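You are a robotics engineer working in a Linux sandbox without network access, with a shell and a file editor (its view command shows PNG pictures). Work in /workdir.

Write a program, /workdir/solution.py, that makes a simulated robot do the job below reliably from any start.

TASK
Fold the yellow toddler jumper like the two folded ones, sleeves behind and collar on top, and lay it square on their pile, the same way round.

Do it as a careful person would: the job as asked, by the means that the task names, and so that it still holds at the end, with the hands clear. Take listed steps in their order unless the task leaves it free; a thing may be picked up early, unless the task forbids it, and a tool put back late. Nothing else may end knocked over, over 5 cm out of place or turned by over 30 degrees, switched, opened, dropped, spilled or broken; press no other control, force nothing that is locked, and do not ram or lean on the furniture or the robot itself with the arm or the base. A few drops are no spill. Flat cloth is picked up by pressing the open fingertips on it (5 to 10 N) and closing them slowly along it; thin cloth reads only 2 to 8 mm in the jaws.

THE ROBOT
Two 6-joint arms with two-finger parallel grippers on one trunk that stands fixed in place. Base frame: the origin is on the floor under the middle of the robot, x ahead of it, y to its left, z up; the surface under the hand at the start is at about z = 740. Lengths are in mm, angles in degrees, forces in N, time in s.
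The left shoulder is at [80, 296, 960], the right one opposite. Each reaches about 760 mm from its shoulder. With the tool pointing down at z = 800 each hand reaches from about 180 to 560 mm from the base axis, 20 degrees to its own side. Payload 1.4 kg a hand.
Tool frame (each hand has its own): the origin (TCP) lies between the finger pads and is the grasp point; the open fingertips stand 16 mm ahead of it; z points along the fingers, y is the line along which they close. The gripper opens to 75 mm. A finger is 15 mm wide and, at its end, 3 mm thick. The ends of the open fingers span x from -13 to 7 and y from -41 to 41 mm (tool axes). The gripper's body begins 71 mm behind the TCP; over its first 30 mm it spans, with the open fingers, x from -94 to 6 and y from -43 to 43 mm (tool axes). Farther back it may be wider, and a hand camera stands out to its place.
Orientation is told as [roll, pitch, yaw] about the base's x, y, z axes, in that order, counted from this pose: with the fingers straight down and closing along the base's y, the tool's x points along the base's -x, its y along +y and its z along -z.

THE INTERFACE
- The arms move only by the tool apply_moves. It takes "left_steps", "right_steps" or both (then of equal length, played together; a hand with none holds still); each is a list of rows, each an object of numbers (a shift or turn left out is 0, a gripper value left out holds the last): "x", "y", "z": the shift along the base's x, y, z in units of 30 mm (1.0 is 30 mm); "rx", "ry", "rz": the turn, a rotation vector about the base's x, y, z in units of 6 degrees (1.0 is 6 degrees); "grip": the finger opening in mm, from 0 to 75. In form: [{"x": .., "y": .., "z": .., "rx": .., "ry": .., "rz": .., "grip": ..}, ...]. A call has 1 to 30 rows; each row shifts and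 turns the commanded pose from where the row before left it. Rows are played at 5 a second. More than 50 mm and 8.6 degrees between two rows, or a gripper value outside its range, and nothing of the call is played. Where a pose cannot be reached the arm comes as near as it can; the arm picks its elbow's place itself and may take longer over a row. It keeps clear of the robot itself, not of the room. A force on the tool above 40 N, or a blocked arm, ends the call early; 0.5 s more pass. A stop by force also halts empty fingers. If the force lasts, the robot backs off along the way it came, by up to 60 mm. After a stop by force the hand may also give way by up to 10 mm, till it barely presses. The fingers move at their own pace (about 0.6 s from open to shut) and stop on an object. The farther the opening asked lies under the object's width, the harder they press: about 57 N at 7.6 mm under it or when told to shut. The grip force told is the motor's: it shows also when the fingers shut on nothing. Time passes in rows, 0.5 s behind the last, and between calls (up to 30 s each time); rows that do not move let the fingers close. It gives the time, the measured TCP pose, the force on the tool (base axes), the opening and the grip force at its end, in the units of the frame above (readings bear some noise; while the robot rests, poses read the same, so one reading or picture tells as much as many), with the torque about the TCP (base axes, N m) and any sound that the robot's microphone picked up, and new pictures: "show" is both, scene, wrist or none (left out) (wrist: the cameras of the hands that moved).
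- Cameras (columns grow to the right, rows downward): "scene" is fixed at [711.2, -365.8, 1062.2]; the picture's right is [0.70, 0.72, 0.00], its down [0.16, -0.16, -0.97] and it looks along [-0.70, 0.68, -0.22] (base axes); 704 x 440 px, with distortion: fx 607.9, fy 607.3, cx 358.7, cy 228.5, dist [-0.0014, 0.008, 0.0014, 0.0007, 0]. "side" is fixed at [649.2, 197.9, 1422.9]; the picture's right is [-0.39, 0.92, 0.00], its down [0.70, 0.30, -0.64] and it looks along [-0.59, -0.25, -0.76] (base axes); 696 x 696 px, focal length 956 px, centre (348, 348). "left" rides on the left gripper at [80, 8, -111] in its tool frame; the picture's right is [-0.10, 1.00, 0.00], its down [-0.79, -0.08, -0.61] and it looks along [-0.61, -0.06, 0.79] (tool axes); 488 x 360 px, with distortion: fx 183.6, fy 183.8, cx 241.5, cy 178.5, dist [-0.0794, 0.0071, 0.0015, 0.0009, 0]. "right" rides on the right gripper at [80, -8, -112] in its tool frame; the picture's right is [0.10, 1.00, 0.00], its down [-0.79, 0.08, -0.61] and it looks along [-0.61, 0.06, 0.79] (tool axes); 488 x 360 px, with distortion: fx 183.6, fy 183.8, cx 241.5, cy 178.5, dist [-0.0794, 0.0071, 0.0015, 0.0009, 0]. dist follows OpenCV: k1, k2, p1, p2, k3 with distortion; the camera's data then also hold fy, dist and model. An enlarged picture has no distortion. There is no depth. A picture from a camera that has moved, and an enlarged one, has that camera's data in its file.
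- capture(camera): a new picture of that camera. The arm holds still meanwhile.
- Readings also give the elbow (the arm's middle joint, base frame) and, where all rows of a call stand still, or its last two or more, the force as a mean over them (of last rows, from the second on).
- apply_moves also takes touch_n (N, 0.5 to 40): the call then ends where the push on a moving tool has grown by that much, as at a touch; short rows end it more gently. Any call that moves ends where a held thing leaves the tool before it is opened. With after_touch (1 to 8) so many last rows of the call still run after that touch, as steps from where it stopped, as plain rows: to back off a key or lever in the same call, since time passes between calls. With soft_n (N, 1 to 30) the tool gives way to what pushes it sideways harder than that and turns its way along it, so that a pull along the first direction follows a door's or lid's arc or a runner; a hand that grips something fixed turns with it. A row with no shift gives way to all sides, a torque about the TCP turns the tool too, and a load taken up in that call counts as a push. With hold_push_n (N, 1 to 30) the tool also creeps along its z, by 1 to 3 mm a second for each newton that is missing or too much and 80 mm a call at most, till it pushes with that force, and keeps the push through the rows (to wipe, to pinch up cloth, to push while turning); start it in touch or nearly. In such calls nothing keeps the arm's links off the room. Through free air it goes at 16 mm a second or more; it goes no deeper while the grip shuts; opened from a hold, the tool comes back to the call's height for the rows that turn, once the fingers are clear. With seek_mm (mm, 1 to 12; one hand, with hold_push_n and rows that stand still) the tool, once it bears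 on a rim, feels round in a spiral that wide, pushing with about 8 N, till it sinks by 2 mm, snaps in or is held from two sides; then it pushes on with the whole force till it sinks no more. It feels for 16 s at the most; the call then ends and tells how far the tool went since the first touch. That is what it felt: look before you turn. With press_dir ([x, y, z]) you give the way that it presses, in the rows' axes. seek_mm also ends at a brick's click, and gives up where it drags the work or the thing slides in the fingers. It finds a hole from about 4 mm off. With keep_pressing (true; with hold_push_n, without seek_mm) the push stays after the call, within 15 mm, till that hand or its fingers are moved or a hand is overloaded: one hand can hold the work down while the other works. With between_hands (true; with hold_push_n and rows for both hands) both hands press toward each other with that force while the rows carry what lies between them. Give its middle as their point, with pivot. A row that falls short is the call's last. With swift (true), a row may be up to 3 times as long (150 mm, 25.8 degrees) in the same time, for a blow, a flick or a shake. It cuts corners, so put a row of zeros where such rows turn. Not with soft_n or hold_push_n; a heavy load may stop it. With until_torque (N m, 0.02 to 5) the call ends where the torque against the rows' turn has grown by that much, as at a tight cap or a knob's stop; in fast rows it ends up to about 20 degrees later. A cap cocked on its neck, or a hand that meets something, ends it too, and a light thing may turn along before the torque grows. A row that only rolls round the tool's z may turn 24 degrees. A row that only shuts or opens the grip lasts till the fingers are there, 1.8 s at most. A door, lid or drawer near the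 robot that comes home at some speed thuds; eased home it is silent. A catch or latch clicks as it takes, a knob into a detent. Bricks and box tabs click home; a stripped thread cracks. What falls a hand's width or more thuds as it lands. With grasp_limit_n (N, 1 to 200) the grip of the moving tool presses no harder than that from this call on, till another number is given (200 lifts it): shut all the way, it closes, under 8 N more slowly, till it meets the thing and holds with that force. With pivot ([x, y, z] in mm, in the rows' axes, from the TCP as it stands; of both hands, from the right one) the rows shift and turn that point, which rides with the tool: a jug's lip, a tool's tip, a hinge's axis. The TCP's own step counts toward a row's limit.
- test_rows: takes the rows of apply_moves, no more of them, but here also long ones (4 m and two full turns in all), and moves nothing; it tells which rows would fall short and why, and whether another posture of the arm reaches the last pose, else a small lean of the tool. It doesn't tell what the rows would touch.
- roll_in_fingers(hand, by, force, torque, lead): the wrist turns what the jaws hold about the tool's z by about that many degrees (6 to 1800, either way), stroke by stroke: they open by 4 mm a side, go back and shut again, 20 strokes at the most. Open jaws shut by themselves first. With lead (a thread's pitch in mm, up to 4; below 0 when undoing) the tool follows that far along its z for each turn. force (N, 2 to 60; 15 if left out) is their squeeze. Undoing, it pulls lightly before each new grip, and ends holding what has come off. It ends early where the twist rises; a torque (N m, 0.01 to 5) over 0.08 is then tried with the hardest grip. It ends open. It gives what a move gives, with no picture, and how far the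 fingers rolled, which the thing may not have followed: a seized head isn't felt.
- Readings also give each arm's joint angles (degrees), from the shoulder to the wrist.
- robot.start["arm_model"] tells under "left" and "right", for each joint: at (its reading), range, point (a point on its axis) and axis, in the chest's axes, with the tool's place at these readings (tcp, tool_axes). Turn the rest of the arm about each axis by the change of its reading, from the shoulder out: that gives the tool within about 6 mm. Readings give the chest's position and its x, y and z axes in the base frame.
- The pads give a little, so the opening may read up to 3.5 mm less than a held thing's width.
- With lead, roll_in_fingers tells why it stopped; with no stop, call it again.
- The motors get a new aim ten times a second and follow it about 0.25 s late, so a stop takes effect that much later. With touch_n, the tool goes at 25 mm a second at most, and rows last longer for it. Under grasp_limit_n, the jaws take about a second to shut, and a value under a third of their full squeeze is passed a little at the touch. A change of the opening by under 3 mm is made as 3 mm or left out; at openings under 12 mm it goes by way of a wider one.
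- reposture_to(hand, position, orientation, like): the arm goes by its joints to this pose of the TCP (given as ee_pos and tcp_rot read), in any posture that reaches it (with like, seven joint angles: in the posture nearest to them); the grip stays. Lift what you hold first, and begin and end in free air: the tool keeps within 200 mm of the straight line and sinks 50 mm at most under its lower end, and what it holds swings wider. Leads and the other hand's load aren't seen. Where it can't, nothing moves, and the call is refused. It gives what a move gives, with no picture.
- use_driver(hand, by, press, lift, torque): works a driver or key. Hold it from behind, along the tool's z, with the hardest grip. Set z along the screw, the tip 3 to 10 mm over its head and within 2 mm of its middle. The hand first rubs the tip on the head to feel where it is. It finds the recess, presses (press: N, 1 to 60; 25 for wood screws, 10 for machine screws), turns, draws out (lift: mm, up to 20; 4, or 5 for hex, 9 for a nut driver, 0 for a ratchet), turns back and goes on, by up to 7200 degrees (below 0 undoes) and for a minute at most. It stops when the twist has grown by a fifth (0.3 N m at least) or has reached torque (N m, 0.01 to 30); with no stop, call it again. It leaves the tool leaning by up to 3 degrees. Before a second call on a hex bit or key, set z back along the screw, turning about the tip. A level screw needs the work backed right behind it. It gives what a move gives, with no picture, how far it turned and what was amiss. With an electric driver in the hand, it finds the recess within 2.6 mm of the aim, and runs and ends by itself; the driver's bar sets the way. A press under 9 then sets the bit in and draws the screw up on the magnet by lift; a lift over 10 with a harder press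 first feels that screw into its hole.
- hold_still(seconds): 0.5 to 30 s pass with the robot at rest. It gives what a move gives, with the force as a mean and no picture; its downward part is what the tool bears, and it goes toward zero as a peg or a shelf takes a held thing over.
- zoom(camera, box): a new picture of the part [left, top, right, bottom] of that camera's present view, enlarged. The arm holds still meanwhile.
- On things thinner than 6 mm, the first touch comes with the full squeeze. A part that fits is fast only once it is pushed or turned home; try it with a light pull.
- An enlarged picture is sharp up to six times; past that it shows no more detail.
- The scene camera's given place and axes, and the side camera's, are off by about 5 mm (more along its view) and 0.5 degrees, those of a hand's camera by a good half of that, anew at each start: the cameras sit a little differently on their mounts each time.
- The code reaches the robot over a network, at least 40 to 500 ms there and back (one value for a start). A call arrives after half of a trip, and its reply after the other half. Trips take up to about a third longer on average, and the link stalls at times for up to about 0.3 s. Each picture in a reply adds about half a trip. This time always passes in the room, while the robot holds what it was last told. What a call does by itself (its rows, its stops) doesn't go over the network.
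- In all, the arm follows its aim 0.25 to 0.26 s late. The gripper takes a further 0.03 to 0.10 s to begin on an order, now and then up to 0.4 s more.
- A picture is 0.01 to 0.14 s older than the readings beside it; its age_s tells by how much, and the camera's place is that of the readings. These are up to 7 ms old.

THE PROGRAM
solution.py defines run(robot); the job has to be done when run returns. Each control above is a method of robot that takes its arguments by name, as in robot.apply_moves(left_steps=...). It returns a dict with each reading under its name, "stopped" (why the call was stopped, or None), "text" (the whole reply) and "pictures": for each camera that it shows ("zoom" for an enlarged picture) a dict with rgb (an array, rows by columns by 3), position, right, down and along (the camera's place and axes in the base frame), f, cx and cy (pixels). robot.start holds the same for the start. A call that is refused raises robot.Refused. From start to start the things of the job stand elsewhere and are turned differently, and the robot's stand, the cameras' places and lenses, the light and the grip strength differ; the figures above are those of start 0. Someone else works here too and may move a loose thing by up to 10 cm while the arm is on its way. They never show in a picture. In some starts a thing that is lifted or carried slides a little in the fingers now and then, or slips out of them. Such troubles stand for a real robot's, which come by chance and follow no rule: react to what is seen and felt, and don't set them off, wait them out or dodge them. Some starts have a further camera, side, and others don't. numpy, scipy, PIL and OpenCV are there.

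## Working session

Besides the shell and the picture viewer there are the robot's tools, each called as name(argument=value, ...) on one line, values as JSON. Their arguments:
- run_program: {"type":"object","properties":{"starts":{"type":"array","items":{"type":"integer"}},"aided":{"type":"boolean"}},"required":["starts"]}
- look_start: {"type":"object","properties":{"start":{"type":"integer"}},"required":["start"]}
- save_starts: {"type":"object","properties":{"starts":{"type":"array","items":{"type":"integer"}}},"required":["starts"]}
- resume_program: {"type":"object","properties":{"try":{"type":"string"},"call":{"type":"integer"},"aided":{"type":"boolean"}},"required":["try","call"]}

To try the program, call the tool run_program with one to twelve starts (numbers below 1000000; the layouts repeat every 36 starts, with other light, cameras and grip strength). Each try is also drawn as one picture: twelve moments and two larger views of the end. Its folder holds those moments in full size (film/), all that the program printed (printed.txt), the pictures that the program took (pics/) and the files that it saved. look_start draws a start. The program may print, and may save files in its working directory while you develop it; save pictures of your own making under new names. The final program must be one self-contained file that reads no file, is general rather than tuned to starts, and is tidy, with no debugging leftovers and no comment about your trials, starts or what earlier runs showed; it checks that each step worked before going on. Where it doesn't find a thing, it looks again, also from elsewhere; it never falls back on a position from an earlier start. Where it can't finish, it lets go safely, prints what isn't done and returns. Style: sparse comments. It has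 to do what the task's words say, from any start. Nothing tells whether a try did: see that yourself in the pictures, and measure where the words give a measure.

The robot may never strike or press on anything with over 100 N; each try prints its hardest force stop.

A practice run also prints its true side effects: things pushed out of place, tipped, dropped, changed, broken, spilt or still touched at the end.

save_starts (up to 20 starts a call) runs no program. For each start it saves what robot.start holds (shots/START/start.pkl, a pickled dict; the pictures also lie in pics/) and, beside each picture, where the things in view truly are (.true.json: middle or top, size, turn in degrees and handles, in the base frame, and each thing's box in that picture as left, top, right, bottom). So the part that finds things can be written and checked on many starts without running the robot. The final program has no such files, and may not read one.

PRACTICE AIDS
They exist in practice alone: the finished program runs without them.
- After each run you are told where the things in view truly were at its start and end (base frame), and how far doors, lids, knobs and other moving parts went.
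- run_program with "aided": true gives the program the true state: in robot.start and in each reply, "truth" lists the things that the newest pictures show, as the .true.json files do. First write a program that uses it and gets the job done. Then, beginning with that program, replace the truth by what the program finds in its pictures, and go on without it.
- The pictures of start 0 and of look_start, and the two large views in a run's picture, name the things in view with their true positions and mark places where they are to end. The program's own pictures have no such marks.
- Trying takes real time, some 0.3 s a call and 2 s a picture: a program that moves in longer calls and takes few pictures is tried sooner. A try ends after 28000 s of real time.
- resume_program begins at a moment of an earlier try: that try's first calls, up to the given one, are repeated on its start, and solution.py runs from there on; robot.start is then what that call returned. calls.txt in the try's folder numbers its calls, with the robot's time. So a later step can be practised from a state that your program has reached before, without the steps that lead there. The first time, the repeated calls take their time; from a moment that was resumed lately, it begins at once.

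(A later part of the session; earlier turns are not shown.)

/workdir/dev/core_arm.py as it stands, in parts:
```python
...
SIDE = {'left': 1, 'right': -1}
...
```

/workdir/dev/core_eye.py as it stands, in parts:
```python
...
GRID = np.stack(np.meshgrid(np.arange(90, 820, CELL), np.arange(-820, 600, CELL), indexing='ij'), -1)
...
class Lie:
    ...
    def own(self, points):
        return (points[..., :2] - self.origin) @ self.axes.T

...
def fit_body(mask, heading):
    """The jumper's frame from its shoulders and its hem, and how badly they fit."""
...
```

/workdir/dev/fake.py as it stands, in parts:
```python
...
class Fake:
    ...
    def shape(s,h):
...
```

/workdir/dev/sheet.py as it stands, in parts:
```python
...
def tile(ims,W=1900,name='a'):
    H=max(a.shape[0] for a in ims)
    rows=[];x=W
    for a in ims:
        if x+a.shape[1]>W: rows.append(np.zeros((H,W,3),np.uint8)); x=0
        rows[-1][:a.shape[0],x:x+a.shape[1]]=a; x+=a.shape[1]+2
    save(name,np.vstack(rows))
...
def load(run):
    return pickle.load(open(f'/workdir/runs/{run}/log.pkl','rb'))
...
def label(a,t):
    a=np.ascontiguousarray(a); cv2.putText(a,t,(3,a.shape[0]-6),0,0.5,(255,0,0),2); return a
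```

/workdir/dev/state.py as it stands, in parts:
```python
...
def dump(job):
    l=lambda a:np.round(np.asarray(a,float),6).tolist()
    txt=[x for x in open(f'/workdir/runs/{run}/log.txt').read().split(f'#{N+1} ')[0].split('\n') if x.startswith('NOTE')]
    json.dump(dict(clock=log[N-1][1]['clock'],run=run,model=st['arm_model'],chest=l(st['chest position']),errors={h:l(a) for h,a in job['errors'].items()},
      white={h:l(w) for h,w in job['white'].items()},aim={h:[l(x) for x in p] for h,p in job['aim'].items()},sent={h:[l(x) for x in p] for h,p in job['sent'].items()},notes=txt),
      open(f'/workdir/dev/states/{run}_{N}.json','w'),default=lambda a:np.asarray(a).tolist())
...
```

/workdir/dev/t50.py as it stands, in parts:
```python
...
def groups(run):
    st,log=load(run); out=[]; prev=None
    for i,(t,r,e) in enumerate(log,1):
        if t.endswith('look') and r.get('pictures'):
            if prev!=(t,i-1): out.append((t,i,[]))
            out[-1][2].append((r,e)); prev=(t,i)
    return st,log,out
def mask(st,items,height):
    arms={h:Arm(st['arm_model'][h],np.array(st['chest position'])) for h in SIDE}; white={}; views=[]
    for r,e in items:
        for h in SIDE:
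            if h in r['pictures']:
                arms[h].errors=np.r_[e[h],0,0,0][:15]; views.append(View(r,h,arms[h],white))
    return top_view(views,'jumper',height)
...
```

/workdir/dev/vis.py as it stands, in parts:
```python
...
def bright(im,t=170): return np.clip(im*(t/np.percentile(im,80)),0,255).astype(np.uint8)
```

View /workdir/v/a.png

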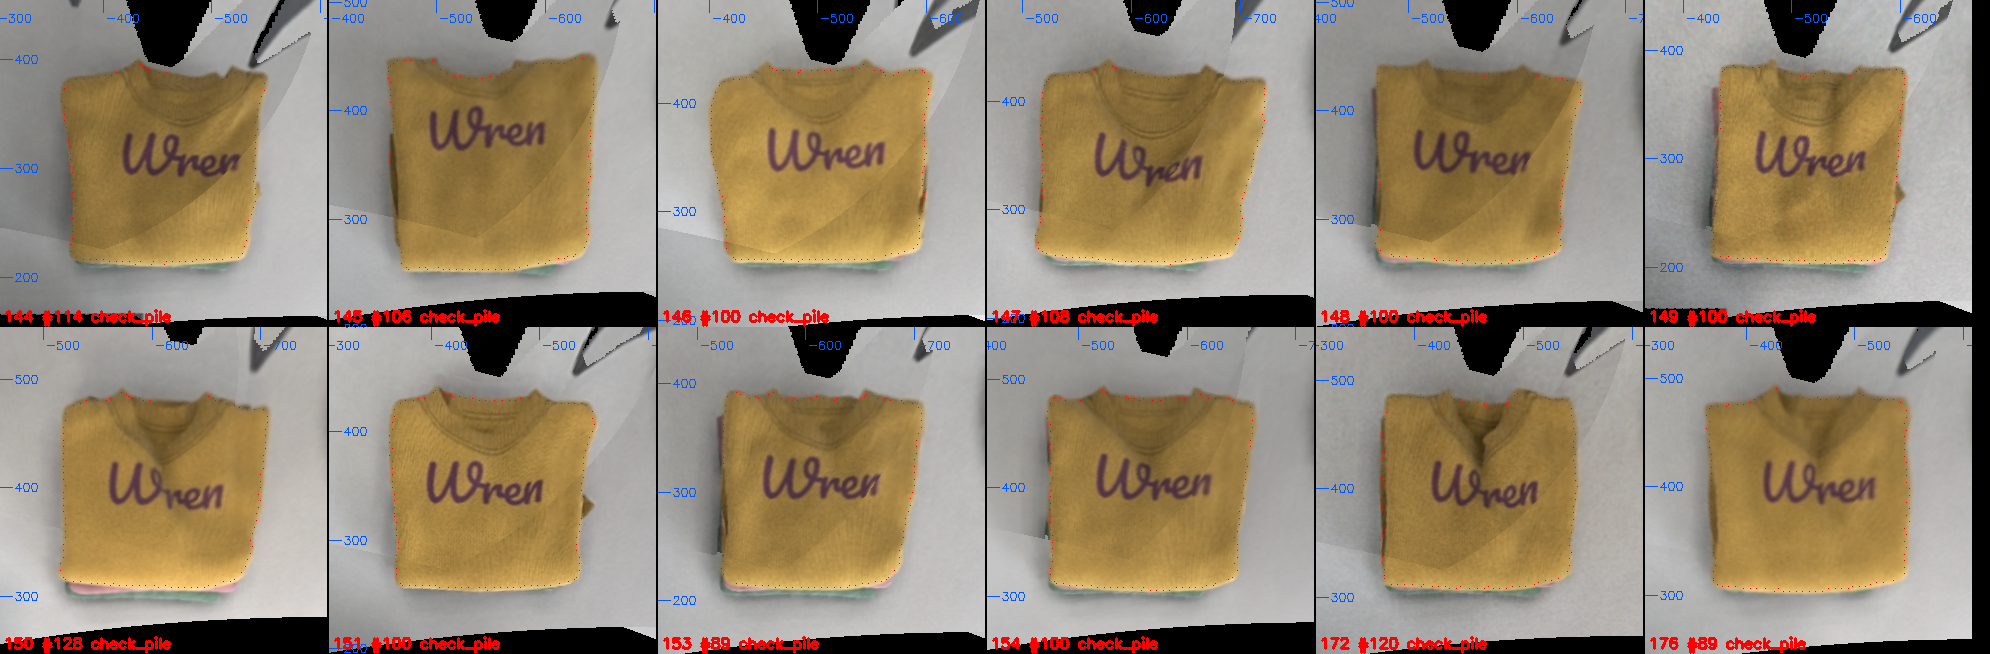

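View /workdir/v/c.png

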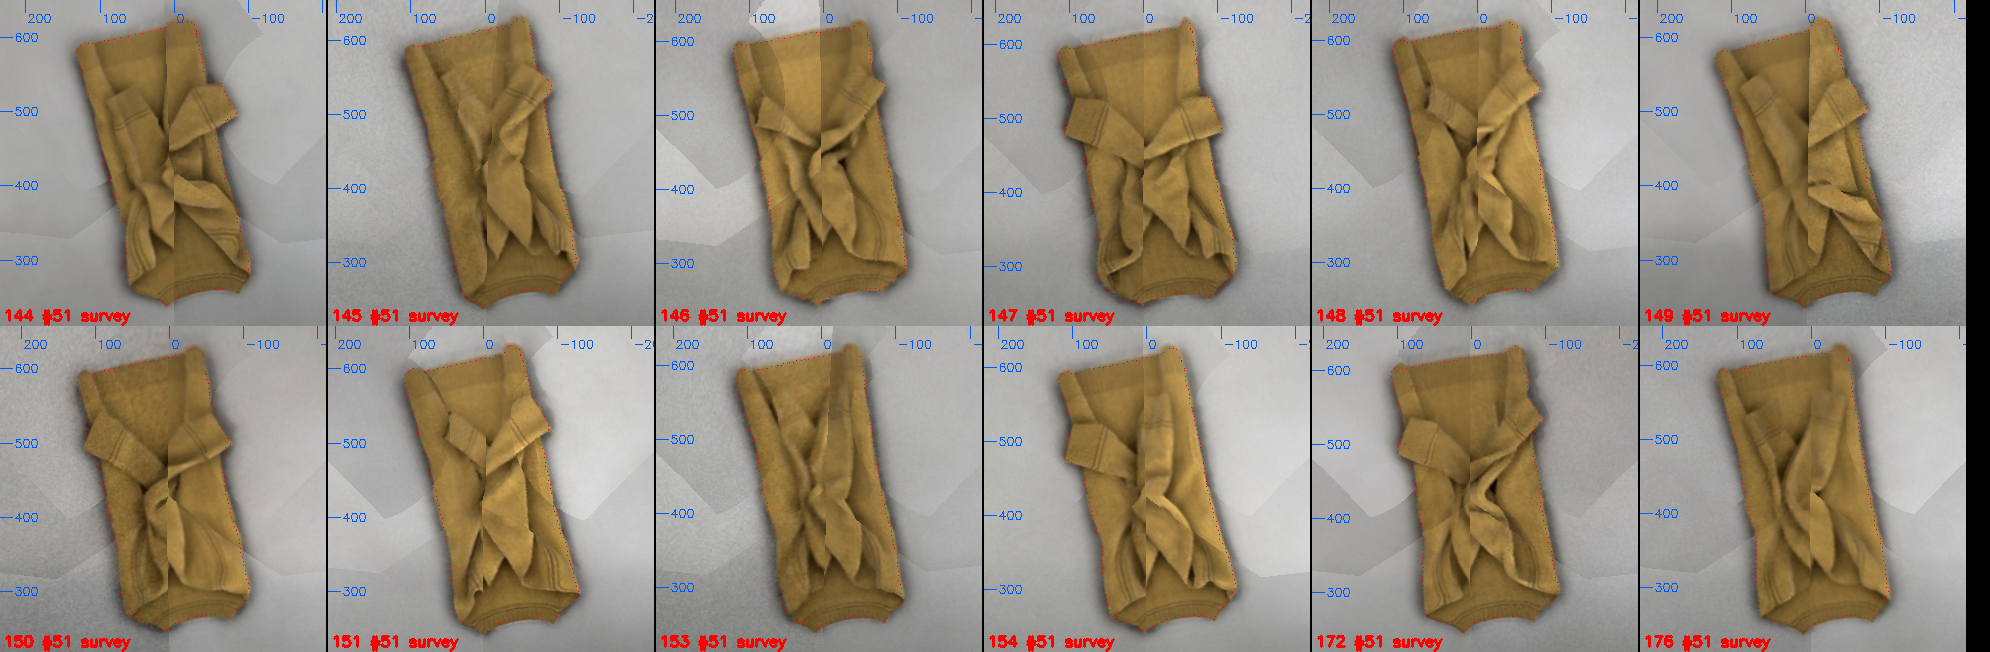

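View /workdir/v/b.png

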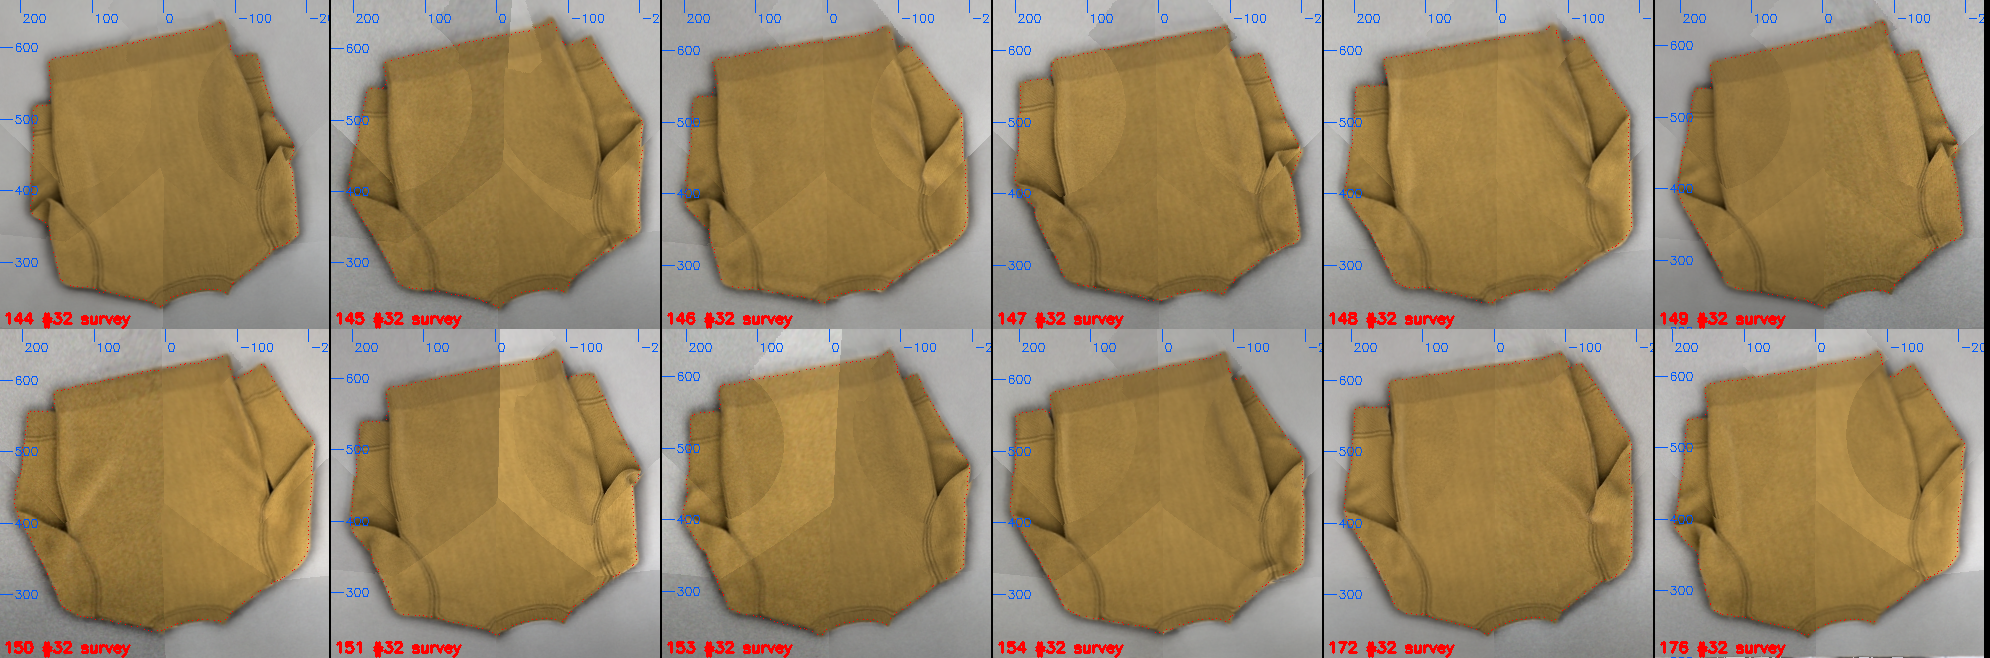

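```bash
cd /workdir/runs; for r in 034_start145 034_start150; do grep -v "^    |\|TRUTH" $r/log.txt | grep -A60 "NOTE strip" | grep -A2 "fold_in_half\|NOTE" | grep -v "^--" | cut -c1-170 | head -60; echo; done
```

```text
NOTE strip middle [434. -14.] yaw 12.7 size 357 x 167 out 10
#65 fold_in_half apply_moves t=156.5 real 939 
    l 10 tip [288.8  68.9 858.5] [-2.2, -23.3, -57.8] err [-1.2 -3.3  1.8] F [2.1, -0.3, -0.9] w 36.0 0.1
    r 10 tip [ 339.1 -158.9  853.8] [4.6, -21.6, 80.8] err [ 1.5 -0.1 -1.2] F [2.1, 0.6, -0.4] w 36.0 0.0
#66 fold_in_half/take/approach/look apply_moves t=158.3 real 942 
    l 6 tip [254.6  18.9 813. ] [6.0, -31.1, -88.7] err [ 0.6 -0.2  4.3] F [0.0, -1.0, 1.0] w 36.0 0.0
    r 6 tip [ 297.9 -127.   808.1] [-1.8, -30.8, 110.3] err [ 1.4 -3.   0.6] F [0.0, -1.3, 0.6] w 36.0 0.0
#67 fold_in_half/take/pinch apply_moves t=159.3 real 945 
    l 1 tip [254.3  17.6 771. ] [5.8, -31.0, -88.8] err [ 0.4 -1.6  2.2] F [0.7, 0.4, 0.5] w 36.0 0.1
    r 1 tip [ 295.3 -126.6  769.1] [-1.8, -31.0, 110.6] err [-1.  -2.4  1.2] F [-0.5, 0.8, 0.1] w 36.0 0.0
#68 fold_in_half/take/pinch apply_moves t=161.1 real 963 
    l 6 tip [252.3  22.3 743.4] [5.4, -29.9, -88.6] err [ 17.4 -24.7  18.8] F [-0.3, -1.3, 6.2] w 36.0 0.1
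    r 6 tip [ 293.9 -130.2  740.3] [-0.9, -30.1, 110.0] err [12.9  9.9  8.6] F [0.2, -0.2, 6.4] w 36.0 0.1
#69 fold_in_half/take/pinch apply_moves t=163.5 real 995 
    l 9 tip [256.3  21.9 743.9] [6.4, -30.3, -89.0] err [ 20.5 -25.1  19.2] F [0.1, 0.4, 6.7] w 3.7 11.8
    r 9 tip [ 294.5 -129.5  740. ] [-1.1, -29.9, 110.2] err [14.4 11.   8.4] F [1.8, 0.1, 6.0] w 0.8 53.0
#70 fold_in_half/take/pinch apply_moves t=164.9 real 1011 
    l 4 tip [255.   19.2 760.2] [6.1, -30.9, -88.8] err [ 1.1 -0.  -0.8] F [-0.3, 0.3, -1.7] w 3.4 9.3
    r 4 tip [ 296.1 -124.7  758.9] [-1.8, -31.1, 110.9] err [-0.1 -0.5 -1.4] F [-0.2, 0.8, -1.7] w 0.7 53.6
NOTE pinch 1 [3.4, 0.7]
#71 fold_in_half/take/let_go apply_moves t=166.1 real 1021 
    l 2 tip [254.6  19.1 760. ] [6.1, -30.9, -88.9] err [ 0.7 -0.1 -1. ] F [0.7, 0.7, 0.4] w 36.4 0.0
    r 2 tip [ 296.2 -125.2  758.8] [-1.7, -31.1, 110.8] err [ 0.  -1.  -1.5] F [-0.1, -0.7, -0.5] w 35.8 0.0
#72 fold_in_half/take/let_go apply_moves t=166.9 real 1024 
    l 1 tip [254.5  20.4 780.4] [6.0, -30.8, -88.8] err [ 0.5  1.3 -0.6] F [-0.6, 0.6, -0.3] w 36.4 0.0
    r 1 tip [ 296.5 -124.8  778.1] [-1.7, -31.1, 110.8] err [ 0.2 -0.6 -2. ] F [-0.3, -0.3, -1.2] w 35.8 0.1
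#73 fold_in_half/take/pinch apply_moves t=167.8 real 1025 
    l 1 tip [254.8  19.2 771.7] [6.2, -31.0, -88.9] err [ 0.9 -0.   2.9] F [0.7, -0.3, -0.2] w 36.4 0.0
    r 1 tip [ 297.1 -124.5  769.7] [-2.1, -31.1, 111.1] err [ 0.9 -0.3  1.8] F [0.6, -0.3, 0.9] w 35.8 0.0
#74 fold_in_half/take/pinch apply_moves t=169.6 real 1040 
    l 6 tip [252.9  24.5 743.4] [5.4, -29.6, -88.3] err [ 20.9 -26.6  21.1] F [-1.2, 1.3, 9.8] w 36.3 0.1
    r 6 tip [ 292.5 -129.9  740.2] [-0.8, -29.8, 110.1] err [13.7 12.6  9.9] F [-0.2, -0.3, 7.4] w 35.8 0.1
#75 fold_in_half/take/pinch apply_moves t=172.0 real 1078 
    l 9 tip [254.9  23.9 743.1] [6.1, -30.0, -88.7] err [ 22.  -27.2  20.7] F [0.1, 0.3, 8.9] w 4.0 52.8
    r 9 tip [ 292.2 -130.1  739.8] [-0.5, -29.8, 110.2] err [14.3 12.7  9.6] F [-1.2, 0.3, 5.5] w 3.5 53.2
#76 fold_in_half/take/pinch apply_moves t=173.4 real 1100 
    l 4 tip [255.3  19.3 761.8] [6.3, -30.9, -89.1] err [1.4 0.1 0.8] F [0.1, 0.4, -0.6] w 3.9 52.1
    r 4 tip [ 294.8 -124.7  757.8] [-1.4, -31.1, 110.6] err [-1.4 -0.5 -2.5] F [0.2, 0.5, -0.4] w 3.5 52.9
NOTE pinch 0 [3.9, 3.5]
#77 fold_in_half apply_moves t=179.4 real 1193 
    l 27 tip [607.6  99.9 771.3] [-1.8, -40.2, -68.6] err [ 1.4 -2.3  6.5] F [1.3, -0.1, 0.3] w 3.9 52.7
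    r 27 tip [622.2 -41.4 758.3] [-17.7, -39.6, 105.0] err [-2.2  1.8  3.2] F [-0.2, 0.4, 1.4] w 3.4 52.1
#78 fold_in_half/let_go apply_moves t=180.6 real 1214 
    l 2 tip [607.4  99.8 770.3] [-1.9, -40.1, -68.6] err [ 1.1 -2.4  5.4] F [-1.0, 0.0, 0.0] w 29.8 0.2
    r 2 tip [622.5 -41.4 757.7] [-18.0, -39.6, 105.1] err [-1.8  1.8  2.7] F [-0.3, -0.1, -0.1] w 30.4 0.1
#79 fold_in_half/let_go apply_moves t=181.9 real 1230 
    l 3 tip [606.6 124.6 833.6] [-3.0, -39.6, -67.2] err [-0.1 -2.1 -1.5] F [4.4, -1.6, 0.5] w 29.8 0.0
    r 3 tip [624.7 -67.  820.4] [-18.9, -39.9, 105.6] err [ 0.2  0.2 -4.7] F [-0.9, 0.3, -0.7] w 30.4 0.1

NOTE strip middle [436.   6.] yaw 11.6 size 354 x 170 out 7
#73 fold_in_half apply_moves t=185.8 real 1134 
    l 9 tip [299.   88.1 861.4] [-2.7, -26.1, -55.7] err [3.5 0.5 0.7] F [1.8, -1.2, -0.1] w 36.0 0.0
    r 9 tip [ 343.8 -121.4  864.2] [-1.9, -28.1, 83.0] err [-1.2 -2.  -2. ] F [1.6, 0.2, 0.1] w 36.0 0.1
#74 fold_in_half/take/approach/look apply_moves t=187.8 real 1137 
    l 6 tip [275.9  37.3 816.3] [6.5, -34.0, -87.1] err [ 4.8 -0.4  2. ] F [-0.1, -0.4, -0.6] w 36.0 0.1
    r 6 tip [290.9 -84.1 822. ] [-12.6, -34.0, 115.9] err [-0.7 -1.4  1.5] F [-0.4, 0.2, -0.6] w 36.0 0.2
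#75 fold_in_half/take/pinch apply_moves t=189.1 real 1139 
    l 1 tip [274.3  37.4 776.1] [6.4, -33.9, -87.4] err [ 3.3 -0.4  1.8] F [-1.0, 0.4, 0.2] w 36.0 0.1
    r 1 tip [290.9 -83.2 780.3] [-12.4, -33.9, 115.9] err [-0.9 -0.6  0. ] F [0.4, 0.2, 0.5] w 36.0 0.0
#76 fold_in_half/take/pinch apply_moves t=190.7 real 1153 stopped in row 5 (left hand): the force on the tool passed its limit at 40 N (the readings are from after the st
    l 6 tip [273.2  39.4 751. ] [6.3, -33.8, -87.1] err [ 22.6 -23.1  21.3] F [0.1, 0.3, -0.7] w 36.0 0.0
    r 6 tip [292.1 -82.5 757. ] [-12.7, -33.6, 116.1] err [15.2 17.2 17.4] F [0.0, -0.2, 0.4] w 36.0 0.1
NOTE STOP pinch Stopped('stopped in row 5 (left hand): the force on the tool passed its limit at 40 N (the readings are from a
#77 set_down apply_moves t=191.9 real 1168 
    l 2 tip [274.   39.3 751.2] [6.4, -33.9, -87.2] err [0.9 0.1 0.6] F [-0.4, -0.2, 0.4] w 36.0 0.2
NOTE strip middle [433.   5.] yaw 11.8 size 347 x 177 out 10
#83 fold_in_half apply_moves t=209.8 real 1226 
    l 9 tip [293.7  88.1 858.5] [-3.0, -26.1, -55.2] err [ 1.8  1.4 -2.2] F [0.7, -0.6, 1.1] w 36.0 0.0
    r 9 tip [ 340.2 -121.7  863.9] [-1.7, -27.9, 82.8] err [-1.7 -1.7 -2.3] F [0.9, 0.3, -0.1] w 36.0 0.1
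#84 fold_in_half/take/approach/look apply_moves t=211.7 real 1229 
    l 6 tip [272.6  37.3 814.5] [6.1, -34.1, -86.8] err [ 2.8 -0.   0.2] F [0.5, 0.1, -0.2] w 36.0 0.0
    r 6 tip [294.  -84.7 820.5] [-12.6, -33.9, 115.8] err [ 1.9 -1.9 -0. ] F [-0.7, -1.0, 0.0] w 36.0 0.0
#85 fold_in_half/take/pinch apply_moves t=212.9 real 1231 
    l 1 tip [271.7  38.  773. ] [6.1, -34.0, -86.8] err [ 1.9  0.6 -1.3] F [-0.3, -0.6, -1.1] w 36.0 0.0
    r 1 tip [293.5 -84.2 780.3] [-12.2, -33.9, 115.8] err [ 1.2 -1.5  0. ] F [-0.1, -0.2, 0.7] w 36.0 0.1
#86 fold_in_half/take/pinch apply_moves t=214.6 real 1241 stopped in row 5 (left hand): the force on the tool passed its limit at 40 N (the readings are from after the st
    l 6 tip [271.3  38.  750.9] [6.2, -33.9, -87.0] err [ 21.8 -24.1  21.2] F [0.7, -0.6, -0.2] w 36.0 0.4
    r 6 tip [293.  -83.5 757.6] [-12.5, -33.8, 116.1] err [15.7 16.2 18.1] F [0.3, 0.0, 0.0] w 36.0 0.0
NOTE STOP pinch Stopped('stopped in row 5 (left hand): the force on the tool passed its limit at 40 N (the readings are from a
#87 set_down apply_moves t=215.8 real 1255 
    l 2 tip [271.4  38.1 750.9] [6.2, -33.9, -87.0] err [0.1 0.2 0.4] F [-0.3, 0.9, -0.2] w 36.0 0.4
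NOTE strip middle [433.   6.] yaw 11.7 size 346 x 178 out 10
#93 fold_in_half apply_moves t=233.6 real 1324 
    l 9 tip [293.4  88.6 859.6] [-2.8, -26.3, -55.6] err [ 1.7  1.6 -1.1] F [1.3, -1.1, 0.1] w 36.0 0.1
    r 9 tip [ 342.7 -121.5  863.2] [-2.1, -27.8, 83.0] err [ 1.2 -1.7 -3. ] F [0.7, 0.3, 0.4] w 36.0 0.1
#94 fold_in_half/take/approach/look apply_moves t=235.6 real 1328 
    l 6 tip [272.8  37.9 815.9] [6.2, -34.1, -86.9] err [3.  0.3 1.6] F [0.4, -0.5, 0.7] w 36.0 0.0
    r 6 tip [292.9 -82.8 819.4] [-12.5, -33.6, 115.7] err [ 0.9 -0.2 -1.1] F [0.1, -0.2, -0.1] w 36.0 0.0
#95 fold_in_half/take/pinch apply_moves t=236.7 real 1329 
    l 1 tip [270.6  37.6 775.2] [6.1, -34.0, -87.0] err [ 0.8 -0.1  0.9] F [0.2, -0.3, 0.8] w 36.0 0.1
    r 1 tip [292.2 -83.5 779. ] [-12.4, -33.6, 115.6] err [ 0.  -1.  -1.2] F [0.5, 0.2, 0.1] w 36.0 0.0
#96 fold_in_half/take/pinch apply_moves t=238.6 real 1350 
    l 6 tip [269.5  39.  749.5] [5.9, -33.6, -86.9] err [ 20.  -23.4  19.8] F [0.7, 1.9, 11.6] w 36.0 0.0
    r 6 tip [290.6 -84.7 753. ] [-11.8, -33.6, 115.5] err [13.4 14.8 13.5] F [-0.1, -0.6, 8.8] w 36.0 0.1
#97 fold_in_half/take/pinch apply_moves t=241.2 real 1402 
    l 9 tip [272.4  37.1 749.6] [6.5, -34.3, -87.5] err [ 22.  -25.4  19.8] F [0.2, 0.9, 10.4] w 4.3 18.2
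    r 9 tip [293.4 -81.7 753.9] [-12.7, -33.7, 116.6] err [17.2 18.1 14.5] F [0.3, -1.2, 8.0] w 3.7 10.2
#98 fold_in_half/take/pinch apply_moves t=242.7 real 1426 
    l 4 tip [270.5  36.5 764.5] [6.3, -34.3, -87.6] err [ 0.8 -1.2 -2. ] F [0.4, -1.4, -0.7] w 4.0 16.1
    r 4 tip [289.3 -82.4 769.7] [-12.2, -34.2, 116.4] err [-2.9  0.  -2.8] F [1.1, 0.6, -0.6] w 3.1 6.5
NOTE pinch 0 [4.0, 3.1]
#99 fold_in_half apply_moves t=248.9 real 1534 
    l 27 tip [591.5 115.7 771. ] [-2.2, -41.5, -66.6] err [-3.  -1.5  0.9] F [-1.8, 0.7, 1.1] w 4.0 15.9
    r 27 tip [631.2 -16.3 777.9] [-22.0, -42.0, 108.0] err [-1.7 -0.2 -0.2] F [-2.1, -0.5, 1.0] w 3.1 6.2
#100 fold_in_half/let_go apply_moves t=250.2 real 1553 
    l 2 tip [593.8 114.8 771.8] [-1.8, -42.0, -66.8] err [-0.7 -2.4  1.8] F [0.2, 0.7, 0.3] w 29.8 0.0
    r 2 tip [631.1 -16.4 776.9] [-22.1, -42.3, 108.1] err [-1.8 -0.4 -1.2] F [-0.6, -0.1, 1.0] w 29.8 0.0
#101 fold_in_half/let_go apply_moves t=251.5 real 1571 
    l 3 tip [593.2 142.1 833.6] [-2.7, -41.5, -65.7] err [-1.6 -0.2 -6.5] F [-0.3, -1.3, -0.5] w 29.8 0.1
```

```bash
cd /workdir/dev; cat > t51.py <<'E'
import sys,glob,numpy as np,cv2
from PIL import Image
from sheet import load,tile,label,bright
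ims=[]
for run in sys.argv[1:]:
  for d in sorted(glob.glob(f'/workdir/runs/{run}_start*')):
    st,log=load(d.split('/')[-1]); p=None
    for t,r,e in log:
        for th in r.get('truth') or []:
            if th['name'].startswith('folded') and th['centre'][2]>770: p=np.array(th['centre'])
    if p is None: continue
    c=st['pictures']['scene']; v=p+(0,0,25)-c['position']; z=v@c['along']
    if z<100: continue
    u=np.array([v@c['right'],v@c['down']])/z*c['f']+(c['cx'],c['cy'])
    a=np.array(Image.open(sorted(glob.glob(d+'/film/*.png'))[-1]).convert('RGB')); k=a.shape[1]/c['rgb'].shape[1]; u=u*k; h=int(150/z*c['f']*k)
    if not(0<u[0]<a.shape[1] and 0<u[1]<a.shape[0]): continue
    a=np.pad(a,((400,400),(400,400),(0,0))); x,y=(u+400).astype(int)
    ims.append(label(cv2.resize(bright(a[y-h*2//3:y+h*2//3,x-h:x+h],140),(390,260),interpolation=cv2.INTER_CUBIC),d.split('/')[-1]+str(np.round(c['position'][:2]-p[:2]).astype(int))))
print(len(ims)); tile(ims,1990)
E
python3 t51.py 031 033 034
```

```text
3
```

View /workdir/v/a.png

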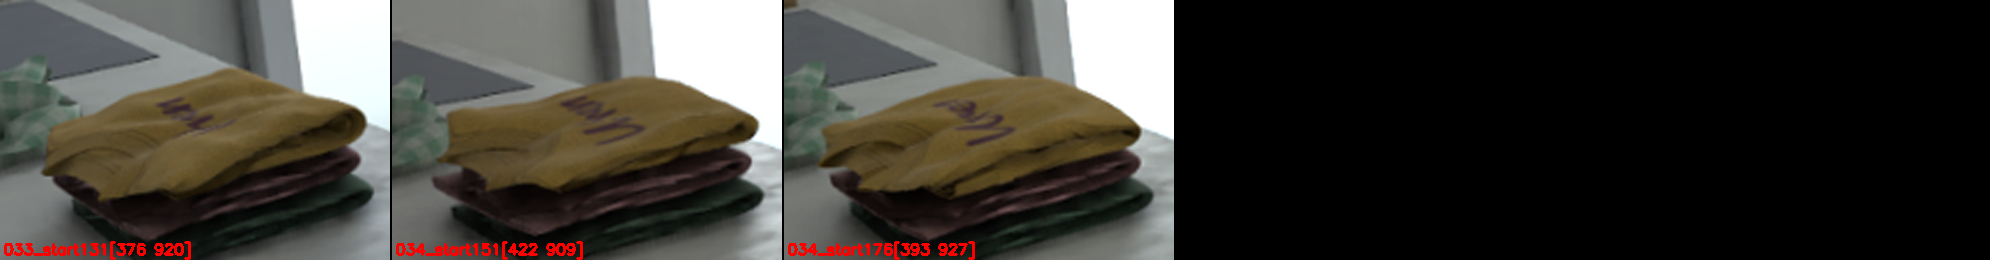

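```bash
cd /workdir/dev; cat > t52.py <<'E'
import sys,re,glob,pickle
exec(open('t50.py').read().split("if __name__")[0])
rows=[]
for d in sorted(glob.glob(f'/workdir/runs/{sys.argv[1]}_start*')):
    run=d.split('/')[-1]; st,log,gs=groups(run); sv=[g for g in gs if g[0].endswith('survey/look')]
    txt=open(d+'/log.txt').read()
    ti=re.findall(r'NOTE turn in (\w+) \[([^\]]*)\]\n(?:.*\n)*?NOTE pinch (\d) \[([^\]]*)\]',txt)
    first=[i for i,(t,r,e) in enumerate(log,1) if 'turn_in' in t]
    a=[g for g in sv if g[1]<first[0]][-1]; b=[g for g in sv if g[1]>first[0]][0]
    ma,mb=mask(st,a[2],5),mask(st,b[2],8); lie,_=fit_body(ma,12)
    A,B=lie.own(GRID[ma]),lie.own(GRID[mb])
    tips=[B[B[:,1]*g>15][np.argsort(B[B[:,1]*g>15][:,0])[:6]].mean(0) for g in (1,-1)]
    tipa=[A[A[:,1]*g>15][np.argsort(A[A[:,1]*g>15][:,0])[:6]].mean(0) for g in (1,-1)]
    for (h,nums,_,pw) in ti[:2]:
        g=SIDE[h]; e=lambda P,s,k=3:(g*P[abs(P[:,0]-s)<k,1]).max(initial=0)
        s,edge,ls,last=map(float,nums.split())
        rows.append(dict(run=run,h=h,s=s,edge=edge,last=last,pw=float(pw),prof=np.array([e(A,x) for x in range(30,361,5)]),after=np.array([e(B,x) for x in range(30,351,5)]),tips=tips,tipa=tipa))
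pickle.dump(rows,open(f'sides_{sys.argv[1]}.pkl','wb'))
E
(python3 t52.py 031; python3 t52.py 030) & (python3 t52.py 033; python3 t52.py 034); wait
cat > t53.py <<'E'
import pickle,numpy as np,sys
R=sum([pickle.load(open(f'sides_{n}.pkl','rb')) for n in sys.argv[1:]],[])
S=np.arange(30,361,5); out=[]
for r in R:
    p=r['prof']; k=(S>=150)&(S<=230); top=p[k].max(); se=S[k][p[k]>top-2.5].mean()
    exp=(r['edge']+r['last']-14)/2-(0.06*r['edge'] if r['pw']<2.6 else 0)
    res=np.median(r['after'][(S[:-2]>=90)&(S[:-2]<=210)])-exp
    out.append((r['edge'],se,top,r['pw'],p[S==100][0],p[S==140][0],p[S==260][0],res,r['h'][0],r['run'],np.mean([t[1] for t in r['tips']]),np.mean([t[1] for t in r['tipa']])))
for o in sorted(out,key=lambda o:(o[1]>186,o[0])): print('edge %.0f elbow s %.0f top %.0f pw %.1f e100 %.0f e140 %.0f e260 %.0f  -> %+.0f  %s %s collar %.0f %.0f'%o)
E
python3 t53.py 031 033 034
```

```text
edge 182 elbow s 178 top 183 pw 3.0 e100 169 e140 173 e260 161  -> -20  r 034_start144 collar 3 -0
edge 187 elbow s 180 top 187 pw 4.5 e100 172 e140 174 e260 160  -> -9  l 033_start131 collar -2 -4
edge 187 elbow s 172 top 190 pw 4.4 e100 174 e140 176 e260 173  -> -3  r 034_start149 collar -1 -2
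edge 188 elbow s 162 top 188 pw 3.9 e100 173 e140 175 e260 167  -> -13  l 033_start132 collar -3 -9
edge 189 elbow s 170 top 189 pw 2.9 e100 168 e140 174 e260 173  -> +15  l 031_start111 collar -1 -1
edge 191 elbow s 178 top 191 pw 3.6 e100 171 e140 173 e260 163  -> +7  l 031_start171 collar -4 -1
edge 195 elbow s 172 top 196 pw 3.2 e100 184 e140 183 e260 169  -> -5  r 033_start134 collar -5 -7
edge 195 elbow s 172 top 192 pw 3.8 e100 172 e140 177 e260 172  -> +7  r 034_start147 collar -4 -3
edge 195 elbow s 185 top 195 pw 4.9 e100 173 e140 177 e260 173  -> -1  r 034_start151 collar 2 -2
edge 196 elbow s 162 top 196 pw 2.6 e100 175 e140 185 e260 168  -> +6  l 033_start140 collar 3 3
edge 197 elbow s 158 top 196 pw 3.0 e100 171 e140 190 e260 168  -> -3  l 033_start136 collar -10 -10
edge 197 elbow s 165 top 196 pw 3.0 e100 177 e140 180 e260 172  -> +9  l 034_start144 collar 3 -0
edge 198 elbow s 180 top 198 pw 3.7 e100 174 e140 177 e260 171  -> +4  l 034_start176 collar -3 -3
edge 201 elbow s 185 top 203 pw 4.8 e100 177 e140 189 e260 173  -> +3  l 031_start109 collar -2 -3
edge 201 elbow s 182 top 201 pw 3.4 e100 181 e140 186 e260 179  -> +7  r 033_start131 collar -2 -4
edge 202 elbow s 178 top 202 pw 3.6 e100 175 e140 179 e260 179  -> +2  l 033_start142 collar -0 -1
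edge 202 elbow s 170 top 202 pw 2.7 e100 176 e140 188 e260 178  -> +2  l 034_start146 collar -5 -5
edge 203 elbow s 185 top 206 pw 3.2 e100 182 e140 186 e260 179  -> +1  l 031_start114 collar -3 -1
edge 204 elbow s 180 top 203 pw 4.0 e100 182 e140 188 e260 178  -> +3  r 031_start112 collar -2 -4
edge 204 elbow s 178 top 204 pw 3.7 e100 179 e140 188 e260 178  -> -2  l 031_start139 collar -2 -4
edge 204 elbow s 178 top 204 pw 4.7 e100 181 e140 190 e260 179  -> +2  r 033_start138 collar -1 -2
edge 205 elbow s 185 top 205 pw 3.5 e100 181 e140 195 e260 180  -> -1  r 033_start133 collar -1 -3
edge 205 elbow s 182 top 206 pw 4.2 e100 181 e140 195 e260 178  -> +1  r 033_start137 collar -3 -5
edge 210 elbow s 185 top 211 pw 3.8 e100 184 e140 194 e260 185  -> -3  l 031_start113 collar 1 -1
edge 213 elbow s 185 top 213 pw 3.5 e100 184 e140 198 e260 192  -> -4  l 031_start110 collar 2 -1
edge 213 elbow s 185 top 213 pw 3.7 e100 188 e140 198 e260 184  -> -2  l 033_start130 collar 1 1
edge 213 elbow s 182 top 212 pw 3.9 e100 180 e140 195 e260 187  -> -8  l 034_start148 collar -5 -6
edge 217 elbow s 185 top 217 pw 4.2 e100 188 e140 197 e260 194  -> -6  l 034_start151 collar 2 -2
edge 219 elbow s 180 top 219 pw 3.5 e100 194 e140 206 e260 184  -> +2  r 031_start120 collar -2 -1
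edge 181 elbow s 228 top 193 pw 3.9 e100 166 e140 175 e260 191  -> +5  r 031_start108 collar 1 -0
edge 188 elbow s 210 top 196 pw 4.6 e100 174 e140 173 e260 178  -> +8  r 033_start136 collar -10 -10
edge 190 elbow s 208 top 198 pw 3.9 e100 176 e140 178 e260 182  -> +9  r 033_start132 collar -3 -9
edge 191 elbow s 210 top 198 pw 4.2 e100 170 e140 179 e260 181  -> +1  l 033_start137 collar -3 -5
edge 192 elbow s 192 top 194 pw 4.5 e100 177 e140 182 e260 170  -> +6  r 031_start135 collar 5 1
edge 192 elbow s 218 top 200 pw 4.2 e100 180 e140 187 e260 183  -> +7  r 034_start148 collar -5 -6
edge 194 elbow s 220 top 201 pw 4.3 e100 180 e140 188 e260 187  -> +11  r 034_start172 collar -2 -4
edge 195 elbow s 192 top 194 pw 4.7 e100 177 e140 183 e260 173  -> -9  r 031_start113 collar 1 -1
edge 195 elbow s 192 top 197 pw 3.7 e100 173 e140 186 e260 172  -> +0  r 031_start139 collar -2 -4
edge 195 elbow s 222 top 203 pw 3.2 e100 177 e140 187 e260 189  -> +1  r 033_start140 collar 3 3
edge 196 elbow s 210 top 200 pw 4.4 e100 186 e140 192 e260 182  -> +7  r 034_start146 collar -5 -5
edge 197 elbow s 195 top 198 pw 4.3 e100 179 e140 186 e260 178  -> +1  r 033_start130 collar 1 1
edge 197 elbow s 198 top 199 pw 4.1 e100 174 e140 182 e260 175  -> +2  l 033_start141 collar -3 -2
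edge 198 elbow s 212 top 205 pw 4.0 e100 176 e140 186 e260 185  -> -0  l 034_start150 collar -5 -5
edge 199 elbow s 205 top 205 pw 4.0 e100 174 e140 186 e260 187  -> -0  l 031_start112 collar -2 -4
edge 199 elbow s 189 top 199 pw 4.0 e100 178 e140 185 e260 179  -> -1  r 031_start128 collar 2 -0
edge 199 elbow s 202 top 208 pw 5.0 e100 177 e140 188 e260 191  -> +2  l 034_start147 collar -4 -3
edge 200 elbow s 202 top 206 pw 3.9 e100 177 e140 188 e260 184  -> +5  r 034_start145 collar 3 0
edge 201 elbow s 188 top 202 pw 4.2 e100 171 e140 181 e260 182  -> -7  l 031_start120 collar -2 -1
edge 201 elbow s 188 top 202 pw 4.2 e100 179 e140 186 e260 174  -> -0  r 034_start153 collar -3 -1
edge 201 elbow s 188 top 202 pw 4.0 e100 183 e140 192 e260 174  -> -1  r 034_start154 collar -0 -2
edge 202 elbow s 192 top 205 pw 3.0 e100 176 e140 186 e260 185  -> -4  l 034_start153 collar -3 -1
edge 203 elbow s 198 top 206 pw 3.8 e100 176 e140 187 e260 188  -> -4  l 033_start134 collar -5 -7
edge 205 elbow s 202 top 208 pw 4.1 e100 183 e140 194 e260 176  -> +2  r 031_start110 collar 2 -1
edge 205 elbow s 195 top 209 pw 3.4 e100 180 e140 192 e260 187  -> -5  l 033_start143 collar 1 -3
edge 206 elbow s 215 top 214 pw 3.9 e100 181 e140 193 e260 199  -> -5  l 033_start133 collar -1 -3
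edge 206 elbow s 198 top 207 pw 3.7 e100 188 e140 199 e260 182  -> +1  r 033_start143 collar 1 -3
edge 206 elbow s 210 top 213 pw 3.7 e100 179 e140 191 e260 197  -> +1  l 034_start154 collar -0 -2
edge 207 elbow s 188 top 209 pw 5.0 e100 185 e140 197 e260 184  -> -7  r 031_start111 collar -1 -1
edge 207 elbow s 202 top 208 pw 3.8 e100 180 e140 189 e260 186  -> -3  r 031_start114 collar -3 -1
edge 207 elbow s 195 top 209 pw 4.1 e100 186 e140 194 e260 184  -> -1  r 033_start141 collar -3 -2
edge 207 elbow s 198 top 210 pw 4.3 e100 177 e140 190 e260 192  -> -6  l 034_start172 collar -2 -4
edge 209 elbow s 195 top 207 pw 3.8 e100 181 e140 192 e260 183  -> -6  l 034_start149 collar -1 -2
edge 210 elbow s 189 top 212 pw 4.2 e100 189 e140 201 e260 186  -> +2  r 033_start142 collar -0 -1
edge 211 elbow s 192 top 210 pw 4.1 e100 181 e140 195 e260 188  -> -7  l 031_start108 collar 1 -0
edge 211 elbow s 200 top 217 pw 5.2 e100 191 e140 203 e260 190  -> -1  r 031_start171 collar -4 -1
edge 212 elbow s 190 top 215 pw 4.0 e100 183 e140 197 e260 189  -> -5  l 031_start128 collar 2 -0
edge 213 elbow s 212 top 222 pw 3.7 e100 190 e140 202 e260 205  -> +0  r 034_start176 collar -3 -3
edge 215 elbow s 195 top 215 pw 3.7 e100 186 e140 197 e260 193  -> -1  r 031_start109 collar -2 -3
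edge 215 elbow s 215 top 224 pw 4.0 e100 194 e140 206 e260 206  -> +1  r 034_start150 collar -5 -5
edge 216 elbow s 195 top 218 pw 3.9 e100 188 e140 201 e260 192  -> -4  l 034_start145 collar 3 0
edge 217 elbow s 188 top 219 pw 3.6 e100 189 e140 203 e260 190  -> -6  l 031_start135 collar 5 1
edge 217 elbow s 210 top 225 pw 4.3 e100 187 e140 201 e260 212  -> -4  l 033_start138 collar -1 -2
```

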